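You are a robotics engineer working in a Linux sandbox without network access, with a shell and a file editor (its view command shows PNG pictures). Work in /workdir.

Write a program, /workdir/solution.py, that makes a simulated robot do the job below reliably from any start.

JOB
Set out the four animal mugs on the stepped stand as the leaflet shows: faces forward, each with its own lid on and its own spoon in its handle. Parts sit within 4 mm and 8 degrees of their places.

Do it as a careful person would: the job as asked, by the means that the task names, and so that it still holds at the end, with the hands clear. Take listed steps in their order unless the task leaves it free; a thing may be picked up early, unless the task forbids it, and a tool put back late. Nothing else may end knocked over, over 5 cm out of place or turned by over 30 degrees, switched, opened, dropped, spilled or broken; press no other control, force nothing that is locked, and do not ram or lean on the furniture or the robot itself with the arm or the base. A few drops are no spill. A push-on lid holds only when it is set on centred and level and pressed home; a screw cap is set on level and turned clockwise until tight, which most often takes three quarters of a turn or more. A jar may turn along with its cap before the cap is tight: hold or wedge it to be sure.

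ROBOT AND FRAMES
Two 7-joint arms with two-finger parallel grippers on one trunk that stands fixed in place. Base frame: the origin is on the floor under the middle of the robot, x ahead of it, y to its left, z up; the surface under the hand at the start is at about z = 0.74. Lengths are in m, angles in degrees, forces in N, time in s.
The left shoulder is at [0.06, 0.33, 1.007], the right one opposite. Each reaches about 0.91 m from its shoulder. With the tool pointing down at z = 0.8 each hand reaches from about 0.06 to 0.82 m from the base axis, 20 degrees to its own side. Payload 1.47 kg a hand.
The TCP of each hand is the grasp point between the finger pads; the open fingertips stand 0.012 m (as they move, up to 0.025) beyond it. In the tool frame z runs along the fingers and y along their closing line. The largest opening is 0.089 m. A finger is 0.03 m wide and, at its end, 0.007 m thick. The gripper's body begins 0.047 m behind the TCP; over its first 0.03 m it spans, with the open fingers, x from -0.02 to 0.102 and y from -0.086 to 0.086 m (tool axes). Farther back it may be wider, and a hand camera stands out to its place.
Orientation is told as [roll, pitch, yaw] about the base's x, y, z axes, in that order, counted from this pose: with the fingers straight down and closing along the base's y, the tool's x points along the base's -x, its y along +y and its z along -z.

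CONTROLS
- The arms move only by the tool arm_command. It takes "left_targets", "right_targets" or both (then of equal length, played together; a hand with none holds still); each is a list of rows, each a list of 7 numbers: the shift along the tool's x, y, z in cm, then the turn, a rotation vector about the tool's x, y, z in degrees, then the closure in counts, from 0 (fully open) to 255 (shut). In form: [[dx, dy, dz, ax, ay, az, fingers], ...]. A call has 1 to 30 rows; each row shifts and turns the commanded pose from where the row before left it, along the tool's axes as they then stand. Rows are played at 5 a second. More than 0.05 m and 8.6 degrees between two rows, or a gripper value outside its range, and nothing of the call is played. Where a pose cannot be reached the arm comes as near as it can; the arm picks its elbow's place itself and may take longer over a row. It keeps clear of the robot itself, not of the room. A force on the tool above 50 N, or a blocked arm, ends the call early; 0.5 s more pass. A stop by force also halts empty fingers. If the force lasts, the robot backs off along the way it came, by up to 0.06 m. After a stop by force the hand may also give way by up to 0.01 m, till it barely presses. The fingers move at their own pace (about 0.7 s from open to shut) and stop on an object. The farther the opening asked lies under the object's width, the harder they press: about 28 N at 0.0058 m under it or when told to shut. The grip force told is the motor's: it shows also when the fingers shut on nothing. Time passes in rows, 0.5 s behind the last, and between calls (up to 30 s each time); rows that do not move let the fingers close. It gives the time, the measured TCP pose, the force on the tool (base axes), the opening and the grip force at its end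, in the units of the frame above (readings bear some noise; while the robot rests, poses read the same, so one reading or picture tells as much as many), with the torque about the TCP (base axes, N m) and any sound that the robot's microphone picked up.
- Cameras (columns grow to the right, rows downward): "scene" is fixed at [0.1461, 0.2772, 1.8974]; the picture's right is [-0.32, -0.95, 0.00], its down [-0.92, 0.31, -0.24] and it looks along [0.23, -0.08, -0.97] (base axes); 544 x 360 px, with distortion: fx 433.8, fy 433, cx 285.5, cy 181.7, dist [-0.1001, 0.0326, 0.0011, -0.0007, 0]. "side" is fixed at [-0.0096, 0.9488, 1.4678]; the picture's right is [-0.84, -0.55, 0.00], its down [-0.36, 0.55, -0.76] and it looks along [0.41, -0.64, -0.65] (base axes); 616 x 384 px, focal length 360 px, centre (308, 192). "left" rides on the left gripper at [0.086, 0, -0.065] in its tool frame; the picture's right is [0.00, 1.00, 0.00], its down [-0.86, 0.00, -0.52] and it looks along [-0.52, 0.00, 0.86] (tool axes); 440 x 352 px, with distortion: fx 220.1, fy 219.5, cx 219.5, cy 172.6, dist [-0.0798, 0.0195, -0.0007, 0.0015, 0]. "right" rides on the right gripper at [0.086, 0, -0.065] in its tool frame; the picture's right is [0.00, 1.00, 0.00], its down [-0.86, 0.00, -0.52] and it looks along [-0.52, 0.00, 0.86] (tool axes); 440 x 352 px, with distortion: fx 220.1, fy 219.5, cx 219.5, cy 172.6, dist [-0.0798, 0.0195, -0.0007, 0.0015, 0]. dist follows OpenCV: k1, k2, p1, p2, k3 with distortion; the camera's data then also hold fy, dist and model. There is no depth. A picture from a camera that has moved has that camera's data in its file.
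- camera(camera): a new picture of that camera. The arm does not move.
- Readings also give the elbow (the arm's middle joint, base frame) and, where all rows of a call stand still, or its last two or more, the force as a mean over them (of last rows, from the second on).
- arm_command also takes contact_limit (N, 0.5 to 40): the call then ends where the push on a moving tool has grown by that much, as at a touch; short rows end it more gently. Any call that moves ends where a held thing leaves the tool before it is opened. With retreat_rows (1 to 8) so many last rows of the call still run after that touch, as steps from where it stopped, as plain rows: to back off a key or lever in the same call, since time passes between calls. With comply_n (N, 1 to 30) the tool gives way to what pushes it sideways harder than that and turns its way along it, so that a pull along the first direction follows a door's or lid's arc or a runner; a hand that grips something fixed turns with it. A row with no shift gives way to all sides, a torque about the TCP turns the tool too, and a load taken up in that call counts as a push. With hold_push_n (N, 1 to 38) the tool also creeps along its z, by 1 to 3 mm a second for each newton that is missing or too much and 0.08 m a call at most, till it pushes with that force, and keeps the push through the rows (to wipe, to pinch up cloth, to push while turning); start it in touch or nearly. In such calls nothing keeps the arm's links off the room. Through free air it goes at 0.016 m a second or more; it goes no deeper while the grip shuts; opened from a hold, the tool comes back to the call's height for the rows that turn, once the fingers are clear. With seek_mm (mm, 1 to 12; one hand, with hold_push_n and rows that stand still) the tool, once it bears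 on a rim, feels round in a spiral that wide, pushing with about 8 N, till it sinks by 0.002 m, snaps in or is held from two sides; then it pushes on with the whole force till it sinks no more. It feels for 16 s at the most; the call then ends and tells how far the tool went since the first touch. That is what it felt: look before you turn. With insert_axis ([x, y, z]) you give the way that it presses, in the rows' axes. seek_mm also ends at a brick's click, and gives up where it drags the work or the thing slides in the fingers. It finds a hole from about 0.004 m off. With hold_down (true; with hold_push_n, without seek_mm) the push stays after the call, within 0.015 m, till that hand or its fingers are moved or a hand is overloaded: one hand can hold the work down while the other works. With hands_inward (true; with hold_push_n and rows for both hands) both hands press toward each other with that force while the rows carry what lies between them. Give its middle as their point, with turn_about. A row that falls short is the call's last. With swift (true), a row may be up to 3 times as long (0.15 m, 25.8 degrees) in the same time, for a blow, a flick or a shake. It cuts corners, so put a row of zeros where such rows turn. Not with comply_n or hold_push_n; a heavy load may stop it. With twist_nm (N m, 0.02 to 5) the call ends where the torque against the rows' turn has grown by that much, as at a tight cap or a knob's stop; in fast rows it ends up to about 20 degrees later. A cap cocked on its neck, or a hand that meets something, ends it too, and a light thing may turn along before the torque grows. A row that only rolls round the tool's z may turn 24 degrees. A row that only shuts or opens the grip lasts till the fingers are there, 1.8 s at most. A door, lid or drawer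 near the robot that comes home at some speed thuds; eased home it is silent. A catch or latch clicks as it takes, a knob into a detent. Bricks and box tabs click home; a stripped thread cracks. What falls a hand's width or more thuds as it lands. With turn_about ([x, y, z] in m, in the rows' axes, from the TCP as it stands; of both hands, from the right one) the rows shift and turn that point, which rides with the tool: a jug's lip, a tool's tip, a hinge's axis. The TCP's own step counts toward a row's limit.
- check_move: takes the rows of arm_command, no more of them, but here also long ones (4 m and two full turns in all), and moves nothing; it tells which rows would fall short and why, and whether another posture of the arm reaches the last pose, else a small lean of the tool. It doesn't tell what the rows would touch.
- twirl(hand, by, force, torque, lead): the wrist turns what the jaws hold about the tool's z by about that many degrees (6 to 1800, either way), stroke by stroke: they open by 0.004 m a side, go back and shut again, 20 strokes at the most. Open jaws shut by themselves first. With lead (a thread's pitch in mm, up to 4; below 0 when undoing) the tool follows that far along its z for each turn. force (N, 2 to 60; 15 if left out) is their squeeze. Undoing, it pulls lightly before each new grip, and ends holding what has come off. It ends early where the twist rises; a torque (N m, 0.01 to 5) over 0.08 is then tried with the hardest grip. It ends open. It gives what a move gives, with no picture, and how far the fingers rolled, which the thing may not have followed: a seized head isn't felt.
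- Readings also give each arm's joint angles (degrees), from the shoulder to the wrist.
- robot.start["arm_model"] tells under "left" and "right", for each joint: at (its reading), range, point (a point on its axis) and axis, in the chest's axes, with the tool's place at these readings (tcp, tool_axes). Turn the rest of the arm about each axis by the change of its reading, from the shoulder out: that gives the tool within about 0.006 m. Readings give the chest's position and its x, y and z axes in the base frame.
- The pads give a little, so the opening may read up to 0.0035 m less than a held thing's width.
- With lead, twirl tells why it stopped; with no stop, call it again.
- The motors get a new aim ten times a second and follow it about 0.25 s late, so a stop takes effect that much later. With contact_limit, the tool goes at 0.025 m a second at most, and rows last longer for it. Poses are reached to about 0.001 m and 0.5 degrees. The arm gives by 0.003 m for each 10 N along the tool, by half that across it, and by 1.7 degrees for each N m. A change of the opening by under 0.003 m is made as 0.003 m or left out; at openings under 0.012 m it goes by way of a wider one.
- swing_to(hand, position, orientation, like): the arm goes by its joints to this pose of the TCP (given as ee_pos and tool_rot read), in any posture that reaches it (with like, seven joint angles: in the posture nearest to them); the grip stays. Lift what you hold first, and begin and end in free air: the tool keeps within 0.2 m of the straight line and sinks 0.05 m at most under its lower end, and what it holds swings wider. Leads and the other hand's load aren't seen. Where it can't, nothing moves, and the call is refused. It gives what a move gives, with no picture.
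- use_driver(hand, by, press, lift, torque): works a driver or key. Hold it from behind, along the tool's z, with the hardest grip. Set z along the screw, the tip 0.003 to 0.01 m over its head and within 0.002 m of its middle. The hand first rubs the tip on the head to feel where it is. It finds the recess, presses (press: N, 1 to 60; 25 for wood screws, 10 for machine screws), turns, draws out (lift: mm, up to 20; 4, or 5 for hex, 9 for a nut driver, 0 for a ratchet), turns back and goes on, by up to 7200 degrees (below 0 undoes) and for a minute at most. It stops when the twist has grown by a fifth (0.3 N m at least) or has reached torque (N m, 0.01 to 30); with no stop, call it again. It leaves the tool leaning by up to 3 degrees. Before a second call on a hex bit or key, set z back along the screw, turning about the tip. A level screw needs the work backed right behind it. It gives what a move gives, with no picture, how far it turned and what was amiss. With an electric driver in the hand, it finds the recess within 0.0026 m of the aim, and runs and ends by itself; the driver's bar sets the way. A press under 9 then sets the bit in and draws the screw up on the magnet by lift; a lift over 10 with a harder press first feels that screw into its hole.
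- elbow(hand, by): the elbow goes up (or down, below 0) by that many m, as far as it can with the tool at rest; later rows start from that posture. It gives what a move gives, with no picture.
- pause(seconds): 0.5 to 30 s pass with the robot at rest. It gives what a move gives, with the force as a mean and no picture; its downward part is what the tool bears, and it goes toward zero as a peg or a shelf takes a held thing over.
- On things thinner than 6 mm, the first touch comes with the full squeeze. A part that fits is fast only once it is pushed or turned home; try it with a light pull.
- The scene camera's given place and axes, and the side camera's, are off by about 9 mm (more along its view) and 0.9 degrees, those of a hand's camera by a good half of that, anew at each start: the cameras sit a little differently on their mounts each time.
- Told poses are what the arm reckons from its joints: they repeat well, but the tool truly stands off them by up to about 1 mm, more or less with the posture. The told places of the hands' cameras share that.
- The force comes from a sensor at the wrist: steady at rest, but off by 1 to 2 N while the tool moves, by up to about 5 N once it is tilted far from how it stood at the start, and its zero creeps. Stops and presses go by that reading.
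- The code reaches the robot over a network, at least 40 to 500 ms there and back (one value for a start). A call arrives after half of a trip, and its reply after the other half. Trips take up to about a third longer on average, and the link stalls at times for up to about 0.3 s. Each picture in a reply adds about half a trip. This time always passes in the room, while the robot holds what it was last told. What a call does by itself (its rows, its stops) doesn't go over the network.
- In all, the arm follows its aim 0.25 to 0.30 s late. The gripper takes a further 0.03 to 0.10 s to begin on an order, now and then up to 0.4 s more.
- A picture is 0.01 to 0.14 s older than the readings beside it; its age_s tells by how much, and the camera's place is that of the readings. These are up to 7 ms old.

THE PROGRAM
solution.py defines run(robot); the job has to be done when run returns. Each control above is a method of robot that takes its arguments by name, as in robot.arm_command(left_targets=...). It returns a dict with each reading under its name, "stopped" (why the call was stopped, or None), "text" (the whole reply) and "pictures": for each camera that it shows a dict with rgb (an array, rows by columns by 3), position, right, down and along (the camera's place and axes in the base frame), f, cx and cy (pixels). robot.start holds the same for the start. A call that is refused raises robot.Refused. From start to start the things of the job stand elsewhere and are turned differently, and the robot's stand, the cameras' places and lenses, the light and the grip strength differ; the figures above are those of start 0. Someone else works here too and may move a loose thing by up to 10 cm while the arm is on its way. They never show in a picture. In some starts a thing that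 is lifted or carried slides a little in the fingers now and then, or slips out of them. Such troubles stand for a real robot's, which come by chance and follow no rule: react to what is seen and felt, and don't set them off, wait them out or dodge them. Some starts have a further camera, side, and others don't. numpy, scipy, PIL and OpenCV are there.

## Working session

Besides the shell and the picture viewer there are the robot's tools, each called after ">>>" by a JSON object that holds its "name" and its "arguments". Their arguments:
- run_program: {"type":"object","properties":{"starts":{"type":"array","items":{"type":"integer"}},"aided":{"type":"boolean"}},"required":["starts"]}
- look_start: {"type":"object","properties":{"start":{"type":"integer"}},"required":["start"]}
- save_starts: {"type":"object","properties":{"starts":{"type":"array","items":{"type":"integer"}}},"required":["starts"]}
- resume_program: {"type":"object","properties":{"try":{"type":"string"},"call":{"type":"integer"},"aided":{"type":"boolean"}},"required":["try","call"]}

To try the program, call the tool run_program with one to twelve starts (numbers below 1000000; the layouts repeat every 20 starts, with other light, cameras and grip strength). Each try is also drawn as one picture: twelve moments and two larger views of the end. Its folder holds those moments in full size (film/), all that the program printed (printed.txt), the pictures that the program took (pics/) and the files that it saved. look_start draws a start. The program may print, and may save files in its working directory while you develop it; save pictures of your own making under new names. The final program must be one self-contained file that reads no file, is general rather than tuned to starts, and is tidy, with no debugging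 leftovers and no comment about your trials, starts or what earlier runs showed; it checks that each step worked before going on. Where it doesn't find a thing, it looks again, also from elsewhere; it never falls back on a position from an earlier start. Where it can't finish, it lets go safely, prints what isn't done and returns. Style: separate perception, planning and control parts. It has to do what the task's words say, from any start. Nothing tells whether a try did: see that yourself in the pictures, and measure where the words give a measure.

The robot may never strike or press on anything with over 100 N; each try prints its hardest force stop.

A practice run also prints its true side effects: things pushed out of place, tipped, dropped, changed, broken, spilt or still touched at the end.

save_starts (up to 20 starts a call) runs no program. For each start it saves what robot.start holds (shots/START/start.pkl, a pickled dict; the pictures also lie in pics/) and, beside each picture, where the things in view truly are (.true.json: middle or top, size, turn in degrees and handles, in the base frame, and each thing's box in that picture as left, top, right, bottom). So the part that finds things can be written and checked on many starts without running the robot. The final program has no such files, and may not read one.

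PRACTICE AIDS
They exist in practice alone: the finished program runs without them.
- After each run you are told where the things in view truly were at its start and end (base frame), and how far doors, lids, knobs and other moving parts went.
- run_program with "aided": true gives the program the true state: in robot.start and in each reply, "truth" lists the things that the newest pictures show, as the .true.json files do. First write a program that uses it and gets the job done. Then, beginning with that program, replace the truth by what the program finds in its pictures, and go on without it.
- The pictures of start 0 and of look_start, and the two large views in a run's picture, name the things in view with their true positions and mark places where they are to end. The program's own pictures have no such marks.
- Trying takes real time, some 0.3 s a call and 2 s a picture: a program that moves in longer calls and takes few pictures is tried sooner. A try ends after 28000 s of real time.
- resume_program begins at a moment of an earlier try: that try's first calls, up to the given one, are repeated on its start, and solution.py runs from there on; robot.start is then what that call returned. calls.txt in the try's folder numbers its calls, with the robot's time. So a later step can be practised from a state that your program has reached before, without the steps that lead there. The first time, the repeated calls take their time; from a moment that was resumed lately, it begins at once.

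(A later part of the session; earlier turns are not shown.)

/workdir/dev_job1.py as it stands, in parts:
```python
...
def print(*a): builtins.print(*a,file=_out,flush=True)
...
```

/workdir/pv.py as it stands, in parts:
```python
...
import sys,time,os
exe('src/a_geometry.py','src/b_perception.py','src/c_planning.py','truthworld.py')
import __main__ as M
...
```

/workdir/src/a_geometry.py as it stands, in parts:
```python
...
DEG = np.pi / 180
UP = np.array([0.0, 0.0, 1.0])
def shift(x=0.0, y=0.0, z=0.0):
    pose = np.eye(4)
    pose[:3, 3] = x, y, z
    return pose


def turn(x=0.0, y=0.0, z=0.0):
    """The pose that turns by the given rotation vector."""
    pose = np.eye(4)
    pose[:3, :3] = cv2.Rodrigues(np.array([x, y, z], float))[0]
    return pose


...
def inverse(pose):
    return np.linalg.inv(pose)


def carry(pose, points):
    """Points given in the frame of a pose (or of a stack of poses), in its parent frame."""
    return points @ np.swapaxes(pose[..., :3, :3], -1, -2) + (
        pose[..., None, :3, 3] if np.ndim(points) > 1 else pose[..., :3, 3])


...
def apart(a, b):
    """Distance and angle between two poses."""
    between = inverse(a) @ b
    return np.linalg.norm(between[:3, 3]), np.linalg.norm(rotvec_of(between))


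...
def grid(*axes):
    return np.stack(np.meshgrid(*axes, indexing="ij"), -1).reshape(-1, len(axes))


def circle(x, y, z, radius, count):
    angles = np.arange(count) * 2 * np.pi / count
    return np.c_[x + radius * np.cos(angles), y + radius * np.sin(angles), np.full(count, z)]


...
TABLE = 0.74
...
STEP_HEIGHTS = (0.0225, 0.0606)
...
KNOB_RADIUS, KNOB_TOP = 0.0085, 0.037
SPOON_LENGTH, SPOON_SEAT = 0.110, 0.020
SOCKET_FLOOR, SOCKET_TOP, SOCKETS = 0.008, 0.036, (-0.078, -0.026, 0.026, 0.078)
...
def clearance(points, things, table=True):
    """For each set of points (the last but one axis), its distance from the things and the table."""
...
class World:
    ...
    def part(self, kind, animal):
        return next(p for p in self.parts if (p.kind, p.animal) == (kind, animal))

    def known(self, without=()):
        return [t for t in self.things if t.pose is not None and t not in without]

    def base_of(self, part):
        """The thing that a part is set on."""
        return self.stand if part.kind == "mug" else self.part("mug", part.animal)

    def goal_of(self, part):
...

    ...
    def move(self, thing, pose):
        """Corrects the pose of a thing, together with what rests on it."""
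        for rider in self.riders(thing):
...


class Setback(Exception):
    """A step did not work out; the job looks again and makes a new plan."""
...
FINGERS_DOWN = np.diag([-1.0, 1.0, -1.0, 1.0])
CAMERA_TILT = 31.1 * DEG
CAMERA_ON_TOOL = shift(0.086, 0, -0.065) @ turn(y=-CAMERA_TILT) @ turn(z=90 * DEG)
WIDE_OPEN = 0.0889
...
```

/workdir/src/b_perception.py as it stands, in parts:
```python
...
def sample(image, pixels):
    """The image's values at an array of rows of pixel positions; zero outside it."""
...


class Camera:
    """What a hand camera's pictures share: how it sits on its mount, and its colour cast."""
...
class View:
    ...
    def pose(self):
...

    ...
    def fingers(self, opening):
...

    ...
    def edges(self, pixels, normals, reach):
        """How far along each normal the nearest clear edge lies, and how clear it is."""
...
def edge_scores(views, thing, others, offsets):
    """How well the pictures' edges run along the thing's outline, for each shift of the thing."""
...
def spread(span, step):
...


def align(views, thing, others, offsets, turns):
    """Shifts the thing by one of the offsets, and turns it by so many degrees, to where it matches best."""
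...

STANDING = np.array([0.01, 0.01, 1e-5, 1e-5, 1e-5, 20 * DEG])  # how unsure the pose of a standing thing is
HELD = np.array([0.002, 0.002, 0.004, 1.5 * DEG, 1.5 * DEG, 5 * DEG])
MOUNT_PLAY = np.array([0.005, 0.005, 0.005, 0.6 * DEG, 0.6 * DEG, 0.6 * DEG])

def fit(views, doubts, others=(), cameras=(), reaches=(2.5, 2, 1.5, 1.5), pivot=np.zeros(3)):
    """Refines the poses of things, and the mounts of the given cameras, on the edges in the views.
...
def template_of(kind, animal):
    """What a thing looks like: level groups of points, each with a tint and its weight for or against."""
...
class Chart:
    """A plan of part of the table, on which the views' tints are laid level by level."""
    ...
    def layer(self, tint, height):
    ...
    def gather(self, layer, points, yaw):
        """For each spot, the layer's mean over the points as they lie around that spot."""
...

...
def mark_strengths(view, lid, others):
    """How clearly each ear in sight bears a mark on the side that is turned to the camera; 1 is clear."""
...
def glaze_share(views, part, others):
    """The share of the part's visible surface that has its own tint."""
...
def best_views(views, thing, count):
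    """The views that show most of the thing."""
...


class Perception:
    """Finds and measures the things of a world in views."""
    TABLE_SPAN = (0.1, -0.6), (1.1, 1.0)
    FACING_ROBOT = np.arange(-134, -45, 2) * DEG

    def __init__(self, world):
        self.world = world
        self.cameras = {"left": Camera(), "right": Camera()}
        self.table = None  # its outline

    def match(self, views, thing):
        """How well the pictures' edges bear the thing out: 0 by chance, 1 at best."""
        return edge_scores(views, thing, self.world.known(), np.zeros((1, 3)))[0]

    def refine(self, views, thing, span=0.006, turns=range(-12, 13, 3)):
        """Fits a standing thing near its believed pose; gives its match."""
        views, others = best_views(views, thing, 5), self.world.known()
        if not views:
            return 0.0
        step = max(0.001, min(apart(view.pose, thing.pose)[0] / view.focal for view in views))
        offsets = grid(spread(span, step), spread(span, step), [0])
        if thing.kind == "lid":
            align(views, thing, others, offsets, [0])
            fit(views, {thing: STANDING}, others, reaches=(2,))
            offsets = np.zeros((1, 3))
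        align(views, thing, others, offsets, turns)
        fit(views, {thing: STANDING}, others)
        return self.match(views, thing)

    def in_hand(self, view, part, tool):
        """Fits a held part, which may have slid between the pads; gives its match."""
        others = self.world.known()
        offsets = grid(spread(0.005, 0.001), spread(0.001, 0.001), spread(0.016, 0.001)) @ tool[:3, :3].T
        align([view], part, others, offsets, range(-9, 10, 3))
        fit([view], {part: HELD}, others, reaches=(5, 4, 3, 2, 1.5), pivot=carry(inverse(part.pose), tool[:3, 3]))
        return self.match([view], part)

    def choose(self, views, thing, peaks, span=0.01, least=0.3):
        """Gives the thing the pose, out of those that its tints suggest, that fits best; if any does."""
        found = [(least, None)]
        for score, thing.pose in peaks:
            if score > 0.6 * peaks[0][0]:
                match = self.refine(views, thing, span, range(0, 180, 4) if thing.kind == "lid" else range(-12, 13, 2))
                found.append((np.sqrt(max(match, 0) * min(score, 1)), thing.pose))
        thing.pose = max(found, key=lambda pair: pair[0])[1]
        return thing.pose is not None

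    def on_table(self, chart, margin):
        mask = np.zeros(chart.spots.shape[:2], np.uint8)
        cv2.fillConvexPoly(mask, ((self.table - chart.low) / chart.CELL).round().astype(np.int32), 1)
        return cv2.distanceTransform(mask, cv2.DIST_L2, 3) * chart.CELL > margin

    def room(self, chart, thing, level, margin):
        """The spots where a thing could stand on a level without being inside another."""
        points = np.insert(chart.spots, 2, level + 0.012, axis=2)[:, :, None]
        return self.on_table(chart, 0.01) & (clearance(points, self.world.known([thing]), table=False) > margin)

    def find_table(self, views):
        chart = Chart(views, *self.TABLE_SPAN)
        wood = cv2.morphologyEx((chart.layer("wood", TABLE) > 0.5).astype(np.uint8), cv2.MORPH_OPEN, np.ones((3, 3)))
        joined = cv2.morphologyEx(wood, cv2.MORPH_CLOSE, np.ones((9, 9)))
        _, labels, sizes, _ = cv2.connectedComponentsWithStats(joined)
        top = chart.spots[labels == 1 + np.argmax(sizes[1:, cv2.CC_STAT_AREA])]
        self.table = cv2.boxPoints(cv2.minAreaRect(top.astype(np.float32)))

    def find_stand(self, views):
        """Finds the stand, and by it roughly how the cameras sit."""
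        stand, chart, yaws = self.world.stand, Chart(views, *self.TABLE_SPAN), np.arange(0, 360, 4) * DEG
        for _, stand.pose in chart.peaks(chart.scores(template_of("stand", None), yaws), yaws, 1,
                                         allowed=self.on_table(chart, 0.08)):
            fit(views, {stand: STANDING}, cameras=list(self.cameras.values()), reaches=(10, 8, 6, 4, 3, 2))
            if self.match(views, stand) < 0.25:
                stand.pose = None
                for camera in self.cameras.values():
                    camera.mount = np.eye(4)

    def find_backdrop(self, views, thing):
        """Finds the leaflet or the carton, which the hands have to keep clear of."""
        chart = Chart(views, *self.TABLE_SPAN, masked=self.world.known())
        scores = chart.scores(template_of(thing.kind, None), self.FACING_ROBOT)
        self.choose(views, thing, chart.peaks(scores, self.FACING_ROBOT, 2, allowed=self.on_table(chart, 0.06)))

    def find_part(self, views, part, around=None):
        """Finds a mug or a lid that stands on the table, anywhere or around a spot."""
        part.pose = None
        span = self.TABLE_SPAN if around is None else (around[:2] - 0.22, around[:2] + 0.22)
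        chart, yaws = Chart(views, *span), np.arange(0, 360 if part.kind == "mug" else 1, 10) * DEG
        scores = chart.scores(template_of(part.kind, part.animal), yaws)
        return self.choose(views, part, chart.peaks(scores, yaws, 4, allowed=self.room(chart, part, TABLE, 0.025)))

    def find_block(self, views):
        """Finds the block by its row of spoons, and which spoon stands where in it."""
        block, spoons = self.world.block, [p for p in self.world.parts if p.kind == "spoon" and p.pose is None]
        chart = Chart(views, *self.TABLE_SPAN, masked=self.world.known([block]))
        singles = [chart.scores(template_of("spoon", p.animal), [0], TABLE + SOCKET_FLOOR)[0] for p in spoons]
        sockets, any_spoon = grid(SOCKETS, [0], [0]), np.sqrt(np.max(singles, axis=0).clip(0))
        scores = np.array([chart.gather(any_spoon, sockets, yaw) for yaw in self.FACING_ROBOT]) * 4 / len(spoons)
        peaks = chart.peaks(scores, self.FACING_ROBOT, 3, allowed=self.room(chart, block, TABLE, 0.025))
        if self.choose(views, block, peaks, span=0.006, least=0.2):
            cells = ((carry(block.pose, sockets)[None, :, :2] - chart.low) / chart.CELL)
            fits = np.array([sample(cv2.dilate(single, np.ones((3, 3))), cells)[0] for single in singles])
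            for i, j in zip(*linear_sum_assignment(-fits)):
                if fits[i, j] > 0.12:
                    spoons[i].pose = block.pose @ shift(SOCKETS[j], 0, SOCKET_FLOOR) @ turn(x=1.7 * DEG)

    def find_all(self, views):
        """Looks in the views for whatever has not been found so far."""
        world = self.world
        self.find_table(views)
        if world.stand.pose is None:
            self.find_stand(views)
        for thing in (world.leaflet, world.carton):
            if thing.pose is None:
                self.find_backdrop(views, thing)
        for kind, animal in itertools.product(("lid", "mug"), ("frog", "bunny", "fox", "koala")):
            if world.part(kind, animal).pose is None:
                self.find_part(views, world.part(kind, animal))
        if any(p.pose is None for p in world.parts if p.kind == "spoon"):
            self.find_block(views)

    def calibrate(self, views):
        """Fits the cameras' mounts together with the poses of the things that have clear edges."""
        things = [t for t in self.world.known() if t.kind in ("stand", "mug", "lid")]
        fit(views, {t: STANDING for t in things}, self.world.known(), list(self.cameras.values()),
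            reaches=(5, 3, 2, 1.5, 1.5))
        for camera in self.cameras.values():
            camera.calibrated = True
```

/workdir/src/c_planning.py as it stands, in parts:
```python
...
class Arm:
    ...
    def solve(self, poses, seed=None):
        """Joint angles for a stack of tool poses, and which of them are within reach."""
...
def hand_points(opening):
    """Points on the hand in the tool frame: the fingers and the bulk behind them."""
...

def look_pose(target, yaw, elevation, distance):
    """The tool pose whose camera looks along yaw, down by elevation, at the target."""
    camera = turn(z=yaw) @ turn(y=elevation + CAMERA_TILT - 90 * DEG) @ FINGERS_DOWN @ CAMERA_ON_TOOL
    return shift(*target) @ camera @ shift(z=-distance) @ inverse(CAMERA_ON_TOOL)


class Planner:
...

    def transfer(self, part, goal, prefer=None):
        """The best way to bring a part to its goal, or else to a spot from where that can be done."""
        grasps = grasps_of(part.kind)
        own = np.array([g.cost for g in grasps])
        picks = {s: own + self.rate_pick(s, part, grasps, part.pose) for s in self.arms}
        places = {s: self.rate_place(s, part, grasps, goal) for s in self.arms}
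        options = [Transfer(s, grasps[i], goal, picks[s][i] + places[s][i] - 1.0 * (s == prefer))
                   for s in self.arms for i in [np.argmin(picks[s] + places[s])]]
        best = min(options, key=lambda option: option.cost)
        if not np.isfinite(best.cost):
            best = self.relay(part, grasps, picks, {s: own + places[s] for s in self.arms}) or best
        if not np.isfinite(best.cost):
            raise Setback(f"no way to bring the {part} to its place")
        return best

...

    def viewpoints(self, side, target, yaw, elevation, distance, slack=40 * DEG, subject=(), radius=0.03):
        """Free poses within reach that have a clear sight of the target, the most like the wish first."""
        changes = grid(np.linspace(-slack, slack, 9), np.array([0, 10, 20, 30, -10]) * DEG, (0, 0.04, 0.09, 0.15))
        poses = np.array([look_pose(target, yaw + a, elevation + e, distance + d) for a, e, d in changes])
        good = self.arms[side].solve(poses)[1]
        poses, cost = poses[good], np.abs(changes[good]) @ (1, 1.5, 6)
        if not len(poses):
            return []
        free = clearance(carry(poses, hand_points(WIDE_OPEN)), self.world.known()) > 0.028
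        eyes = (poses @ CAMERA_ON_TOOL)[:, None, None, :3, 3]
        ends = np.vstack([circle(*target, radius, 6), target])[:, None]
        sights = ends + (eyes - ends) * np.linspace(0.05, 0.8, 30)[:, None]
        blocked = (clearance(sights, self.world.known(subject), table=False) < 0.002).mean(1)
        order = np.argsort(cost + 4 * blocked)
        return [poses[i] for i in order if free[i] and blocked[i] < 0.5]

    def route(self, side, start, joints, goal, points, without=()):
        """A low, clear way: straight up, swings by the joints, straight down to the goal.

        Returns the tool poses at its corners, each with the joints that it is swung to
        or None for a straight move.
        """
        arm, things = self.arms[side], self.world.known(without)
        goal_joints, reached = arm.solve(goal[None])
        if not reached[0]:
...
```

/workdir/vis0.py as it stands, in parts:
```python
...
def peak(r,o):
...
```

View /workdir/v/a.png

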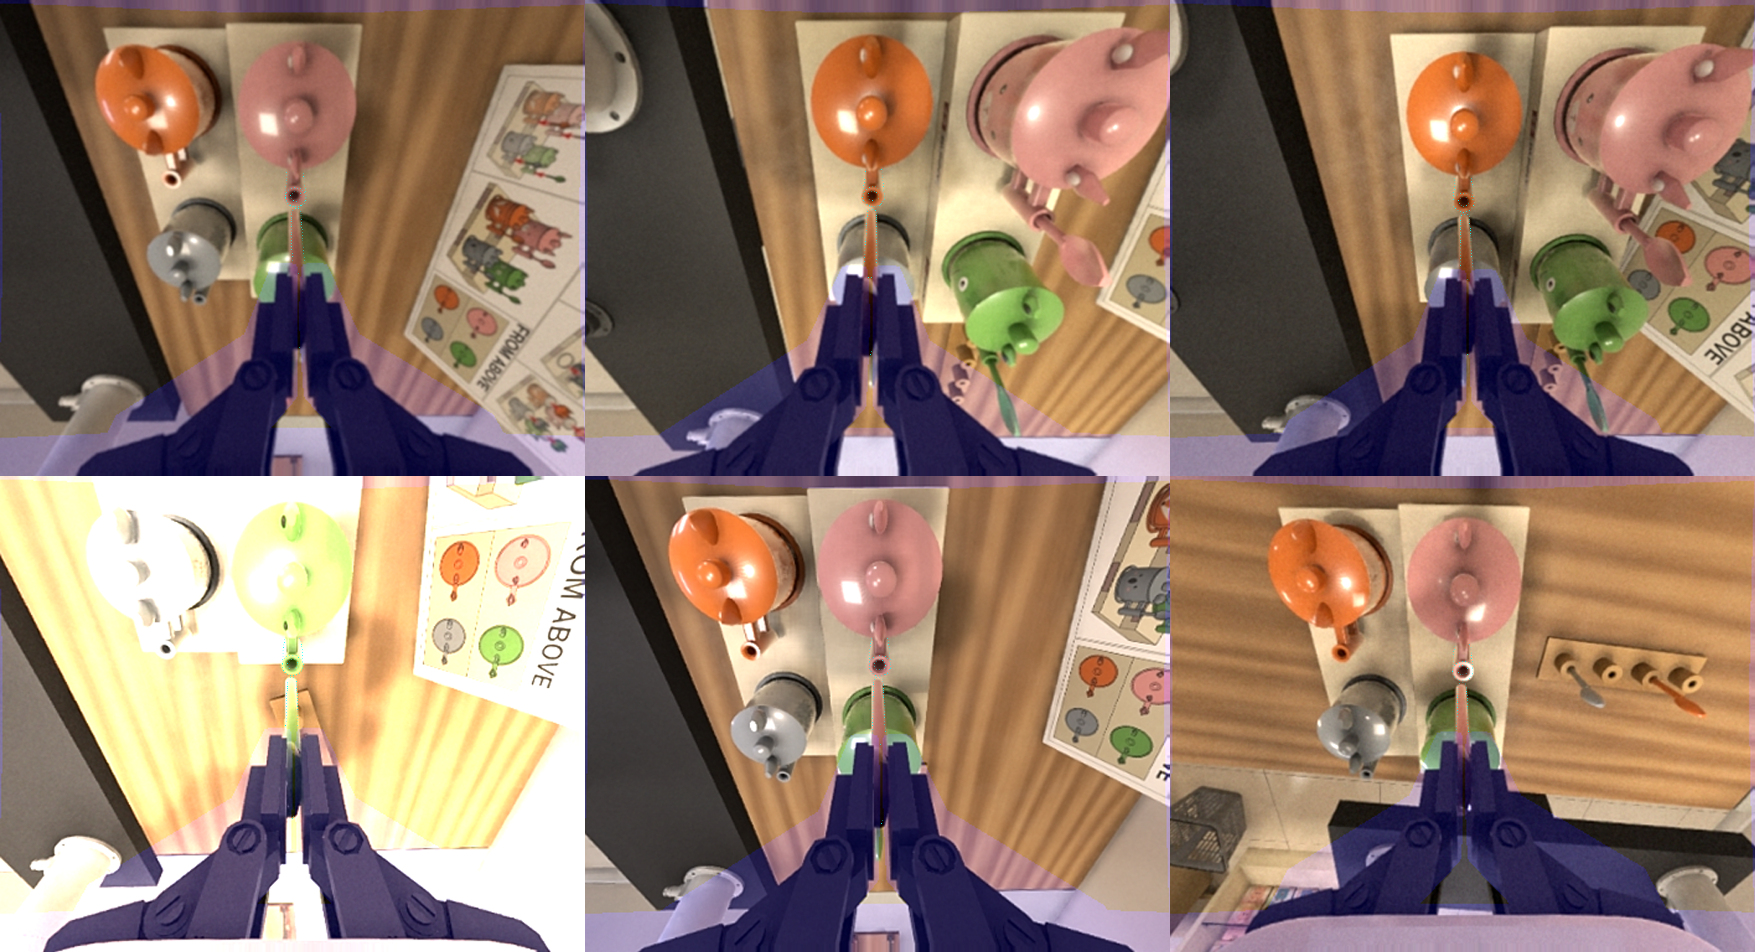

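```bash
cd /workdir
python - <<'E'
B='src/b_perception.py'
s=open(B).read()
s=s.replace('''STANDING = np.array([0.01, 0.01, 1e-5, 1e-5, 1e-5, 20 * DEG])  # how unsure the pose of a standing thing is
HELD = np.array([0.002, 0.002, 0.004, 1.5 * DEG, 1.5 * DEG, 5 * DEG])
''','''# How far a pose may be off, as shifts along and turns about the thing's own axes.
STANDING = np.array([0.01, 0.01, 1e-5, 1e-5, 1e-5, 20 * DEG])
SETTLED = np.array([0.001, 0.001, 1e-5, 1e-5, 1e-5, 0.15 * DEG])
HELD = np.array([0.002, 0.002, 0.004, 1.5 * DEG, 1.5 * DEG, 5 * DEG])
HELD_EDGE_ON = np.array([1e-5, 0.001, 0.003, 1 * DEG, 1e-5, 1e-5])
''')
s=s[:s.index('class Perception:')]
s+='''class Perception:
    """Finds and measures the things of a world in views."""
    TABLE_SPAN = (0.1, -0.6), (1.1, 1.0)
    FACING_ROBOT = np.arange(-134, -45, 2) * DEG
    LEAST_MATCH = {"mug": 0.33, "lid": 0.28, "spoon": 0.12, "stand": 0.4, "block": 0.27}

    def __init__(self, world):
        self.world = world
        self.cameras = {"left": Camera(), "right": Camera()}
        self.table = None  # its outline

    def match(self, views, thing, span=0.0):
        """How well the pictures' edges bear the thing out, within a span of its pose: 0 by chance, 1 at best."""
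        offsets = grid(spread(span, 0.001), spread(span, 0.001), [0])
        return edge_scores(views, thing, self.world.known(), offsets).max()

    def shows(self, views, thing, span=0.003):
        """Whether the thing is seen where it is believed to be."""
        return self.match(views, thing, span) > self.LEAST_MATCH[thing.kind] and (
            thing.kind != "spoon" or glaze_share(views, thing, self.world.known()) > 0.25)

    def refine(self, views, thing, span, turns, doubts=STANDING):
        """Fits a standing thing near its believed pose; gives its match."""
        views, others = best_views(views, thing, 5), self.world.known()
        if not views:
            return 0.0
        step = max(0.001, min(apart(view.pose, thing.pose)[0] / view.focal for view in views))
        offsets = grid(spread(span, step), spread(span, step), [0])
        if thing.kind == "lid":
            align(views, thing, others, offsets, [0])
            fit(views, {thing: doubts}, others, reaches=(2,))
            offsets = np.zeros((1, 3))
        align(views, thing, others, offsets, turns)
        fit(views, {thing: doubts}, others)
        return self.match(views, thing)

    def measure(self, views, thing, settled=False):
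        """Corrects the pose of a standing thing, only slightly if it is `settled`; tells whether it is there."""
        before = thing.pose
        search = (0.002, [0], SETTLED) if settled else (0.006, range(-12, 13, 3))
        found = self.refine(views, thing, *search) > self.LEAST_MATCH[thing.kind]
        after, thing.pose = thing.pose, before
        if found:
            self.world.move(thing, after)
        return found

    def measure_held(self, view, part, tool):
        """Corrects the pose of a held part, which may have slid between the pads."""
        before, others = part.pose, self.world.known()
        pivot = carry(inverse(part.pose), tool[:3, 3])
        if part.kind == "spoon":
            fit([view], {part: HELD_EDGE_ON}, others, reaches=(4, 3, 2, 1.5), pivot=pivot)
        else:
            offsets = grid(spread(0.005, 0.001), spread(0.001, 0.001), spread(0.016, 0.001)) @ tool[:3, :3].T
            align([view], part, others, offsets, range(-9, 10, 3))
            fit([view], {part: HELD}, others, reaches=(5, 4, 3, 2, 1.5), pivot=pivot)
        if self.match([view], part) < self.LEAST_MATCH[part.kind]:
            part.pose = before

    def marks_on(self, views, lid):
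        """How clear the marks are on the side taken for the lid's front, and on the other; None if unseen."""
        sides = [], []
        for view in views:
            behind = carry(inverse(lid.pose), view.pose[:3, 3])[1] > 0
            sides[int(behind)].extend(mark_strengths(view, lid, self.world.known()))
        return [np.mean(strengths) if strengths else None for strengths in sides]

    def choose(self, views, thing, peaks, span=0.01, least=0.3):
        """Gives the thing the pose, out of those that its tints suggest, that fits best; if any does."""
        found = [(least, None)]
        for score, thing.pose in peaks:
            if score > 0.6 * max(peak[0] for peak in peaks):
                match = self.refine(views, thing, span, range(0, 180, 4) if thing.kind == "lid" else range(-12, 13, 2))
                found.append((np.sqrt(max(match, 0) * min(score, 1)), thing.pose))
        thing.pose = max(found, key=lambda pair: pair[0])[1]
        return thing.pose is not None

    def on_table(self, chart, margin):
        mask = np.zeros(chart.spots.shape[:2], np.uint8)
        cv2.fillConvexPoly(mask, ((self.table - chart.low) / chart.CELL).round().astype(np.int32), 1)
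        return cv2.distanceTransform(mask, cv2.DIST_L2, 3) * chart.CELL > margin

    def room(self, chart, thing, level):
        """The spots where a thing could rest at a level without being inside another."""
        points, others = np.insert(chart.spots, 2, level, axis=2)[:, :, None], self.world.known([thing])
        borne = self.on_table(chart, 0.01) if level == TABLE else clearance(points, others, table=False) < 0.003
        return borne & (clearance(points + 0.03 * UP, others, table=False) > 0.022)

    def find_table(self, views):
        chart = Chart(views, *self.TABLE_SPAN)
        wood = cv2.morphologyEx((chart.layer("wood", TABLE) > 0.5).astype(np.uint8), cv2.MORPH_OPEN, np.ones((3, 3)))
        joined = cv2.morphologyEx(wood, cv2.MORPH_CLOSE, np.ones((9, 9)))
        count, labels, sizes, _ = cv2.connectedComponentsWithStats(joined)
        if count < 2:
            raise Setback("the table is not in sight")
        top = chart.spots[labels == 1 + np.argmax(sizes[1:, cv2.CC_STAT_AREA])]
        self.table = cv2.boxPoints(cv2.minAreaRect(top.astype(np.float32)))

    def find_stand(self, views):
        """Finds the stand, and by it roughly how cameras sit that are not calibrated yet."""
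        stand, chart, yaws = self.world.stand, Chart(views, *self.TABLE_SPAN), np.arange(0, 360, 4) * DEG
        cameras = [camera for camera in self.cameras.values() if not camera.calibrated]
        for _, stand.pose in chart.peaks(chart.scores(template_of("stand", None), yaws), yaws, 1,
                                         allowed=self.on_table(chart, 0.08)):
            fit(views, {stand: STANDING}, cameras=cameras, reaches=(10, 8, 6, 4, 3, 2))
            if self.match(views, stand) < 0.25:
                stand.pose = None
                for camera in cameras:
                    camera.mount = np.eye(4)

    def find_backdrop(self, views, thing):
        """Finds the leaflet or the carton, which the hands have to keep clear of."""
        chart = Chart(views, *self.TABLE_SPAN, masked=self.world.known())
        scores = chart.scores(template_of(thing.kind, None), self.FACING_ROBOT)
        self.choose(views, thing, chart.peaks(scores, self.FACING_ROBOT, 2, allowed=self.on_table(chart, 0.06)))

    def find_part(self, views, part, around=None):
        """Finds an upright mug or lid on the table, on the stand or in its place, anywhere or around a spot."""
        span = self.TABLE_SPAN if around is None else (around[:2] - 0.22, around[:2] + 0.22)
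        chart, yaws = Chart(views, *span), np.arange(0, 360 if part.kind == "mug" else 1, 10) * DEG
        template, peaks = template_of(part.kind, part.animal), []
        for level in (TABLE, *(TABLE + np.array(STEP_HEIGHTS))):
            allowed = self.room(chart, part, level)
            if allowed.any():
                peaks += chart.peaks(chart.scores(template, yaws, level), yaws, 4, level, allowed)
        if part.kind == "lid" and self.world.base_of(part).pose is not None:
            seat = self.world.goal_of(part)
            near = np.linalg.norm(chart.spots - seat[:2, 3], axis=2) < 0.008
            peaks += chart.peaks(chart.scores(template, yaws, seat[2, 3]), yaws, 1, seat[2, 3], near)
        self.choose(views, part, sorted(peaks, key=lambda peak: -peak[0])[:5])

    def find_spoons(self, views):
        """Finds the block by its row of spoons, and which spoon stands where in it."""
        block, spoons = self.world.block, [p for p in self.world.parts if p.kind == "spoon" and p.pose is None]
        chart = Chart(views, *self.TABLE_SPAN, masked=self.world.known([block]))
        singles = [chart.scores(template_of("spoon", p.animal), [0], TABLE + SOCKET_FLOOR)[0] for p in spoons]
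        sockets = grid(SOCKETS, [0], [0])
        if block.pose is None:
            any_spoon = np.sqrt(np.max(singles, axis=0).clip(0))
            scores = np.array([chart.gather(any_spoon, sockets, yaw) for yaw in self.FACING_ROBOT]) * 4 / len(spoons)
            peaks = chart.peaks(scores, self.FACING_ROBOT, 3, allowed=self.room(chart, block, TABLE))
            if not self.choose(views, block, peaks, span=0.006, least=0.2):
                return
        cells = (carry(block.pose, sockets)[None, :, :2] - chart.low) / chart.CELL
        fits = np.array([sample(cv2.dilate(single, np.ones((3, 3))), cells)[0] for single in singles])
        for i, j in zip(*linear_sum_assignment(-fits)):
            if fits[i, j] > 0.12:
                spoons[i].pose = block.pose @ shift(SOCKETS[j], 0, SOCKET_FLOOR) @ turn(x=SPOON_LEAN)

    def find_missing(self, views, around=None):
        """Looks in the views for whatever has no known place, anywhere or around a spot."""
        world = self.world
        if self.table is None:
            self.find_table(views)
        if world.stand.pose is None:
            self.find_stand(views)
        for thing in (world.leaflet, world.carton):
            if thing.pose is None:
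                self.find_backdrop(views, thing)
        for kind, animal in itertools.product(("lid", "mug"), ("frog", "bunny", "fox", "koala")):
            if world.part(kind, animal).pose is None:
                self.find_part(views, world.part(kind, animal), around)
        if any(p.pose is None for p in world.parts if p.kind == "spoon"):
            self.find_spoons(views)

    def calibrate(self, views):
        """Fits the cameras' mounts together with the poses of the things that have clear edges."""
        world = self.world
        things = [t for t in world.known() if t.kind in ("stand", "mug", "lid")]
        fit(views, {t: STANDING for t in things}, world.known(), list(self.cameras.values()),
            reaches=(5, 3, 2, 1.5, 1.5))
        for camera in self.cameras.values():
            camera.calibrated = True
        if world.block.pose is not None:
            self.measure(views, world.block)
'''
open(B,'w').write(s)

def sub(path, old, new):
    s=open(path).read()
    assert s.count(old)==1, (path, old, s.count(old))
    open(path,'w').write(s.replace(old,new))
A,C='src/a_geometry.py','src/c_planning.py'
sub(A,'SPOON_LENGTH, SPOON_SEAT = 0.110, 0.020','SPOON_LENGTH, SPOON_SEAT, SPOON_LEAN = 0.110, 0.020, 1.7 * DEG  # it leans so in the block')
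sub(C,'''def look_pose(target, yaw, elevation, distance):
    """The tool pose whose camera looks along yaw, down by elevation, at the target."""
    camera = turn(z=yaw) @ turn(y=elevation + CAMERA_TILT - 90 * DEG) @ FINGERS_DOWN @ CAMERA_ON_TOOL
    return shift(*target) @ camera @ shift(z=-distance) @ inverse(CAMERA_ON_TOOL)
''','''def look_pose(target, yaw, elevation, distance, pitch=0.0):
    """The tool pose whose camera sees the target along yaw and down by elevation; pitch lifts the fingers."""
    camera = turn(z=yaw) @ turn(y=elevation + CAMERA_TILT - 90 * DEG) @ FINGERS_DOWN @ CAMERA_ON_TOOL
    return shift(*target) @ camera @ shift(z=-distance) @ turn(x=-pitch) @ inverse(CAMERA_ON_TOOL)


@dataclass
class Sight:
    """A wish for a view; see look_pose. `slack` is the play in yaw, and the subject does not count as in the way."""
    target: np.ndarray
    yaw: float
    elevation: float
    distance: float
    pitch: float = 0.0
    slack: float = 40 * DEG
    subject: tuple = None
''')
sub(C,'''    def transfer(self, part, goal, prefer=None):
        """The best way to bring a part to its goal, or else to a spot from where that can be done."""''','''    def transfer(self, part, goal, handicaps):
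        """The best way to bring a part to its goal, or else to a spot from where that can be done."""''')
sub(C,'picks[s][i] + places[s][i] - 1.0 * (s == prefer))','picks[s][i] + places[s][i] + handicaps[s])')
s=open(C).read()
old=s[s.index('    def viewpoints('):s.index('    def route(')]
sub(C,old,'''    def viewpoints(self, sight, handicaps):
        """Arms and free poses with a clear sight of the target, the most like the wish first."""
        changes = grid(np.linspace(-sight.slack, sight.slack, 9), np.array([0, 10, 20, 30, -10]) * DEG,
                       (0, 0.04, 0.09, 0.15))
        poses = np.array([look_pose(sight.target, sight.yaw + a, sight.elevation + e, sight.distance + d, sight.pitch)
                          for a, e, d in changes])
        good = clearance(carry(poses, hand_points(WIDE_OPEN)), self.world.known()) > 0.028
        costs = np.abs(changes) @ (1, 1.5, 6)
        if sight.subject is not None:
            eyes = (poses @ CAMERA_ON_TOOL)[:, None, None, :3, 3]
            ends = np.vstack([circle(*sight.target, 0.03, 6), sight.target])[:, None]
            lines = ends + (eyes - ends) * np.linspace(0.05, 0.8, 30)[:, None]
            blocked = (clearance(lines, self.world.known(sight.subject), table=False) < 0.002).mean(1)
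            good &= blocked < 0.5
            costs += 4 * blocked
        options = [(costs[i] + handicap / 5, side, poses[i]) for side, handicap in handicaps.items()
                   for i in np.flatnonzero(good & self.arms[side].solve(poses)[1])]
        return [option[1:] for option in sorted(options, key=lambda option: option[0])]

''')
E
cat > t_p.py <<'E'
from pv import *
for p in (0,20):
    T=look_pose((0,0,0.02),0,50*DEG,0.11,p*DEG); print(T[:3,3],(T@CAMERA_ON_TOOL)[:3,3],(T@CAMERA_ON_TOOL)[:3,2],carry(T,hand_points(WIDE_OPEN))[:,2].min())
E
python t_p.py
```

```text
[-0.07 -0.    0.1 ] [-0.17 -0.    0.16] [ 0.64 -0.   -0.77] 0.09008922860060728
[-0.06  0.    0.14] [-0.17  0.    0.16] [ 0.87  0.   -0.5 ] 0.122079922937715
```

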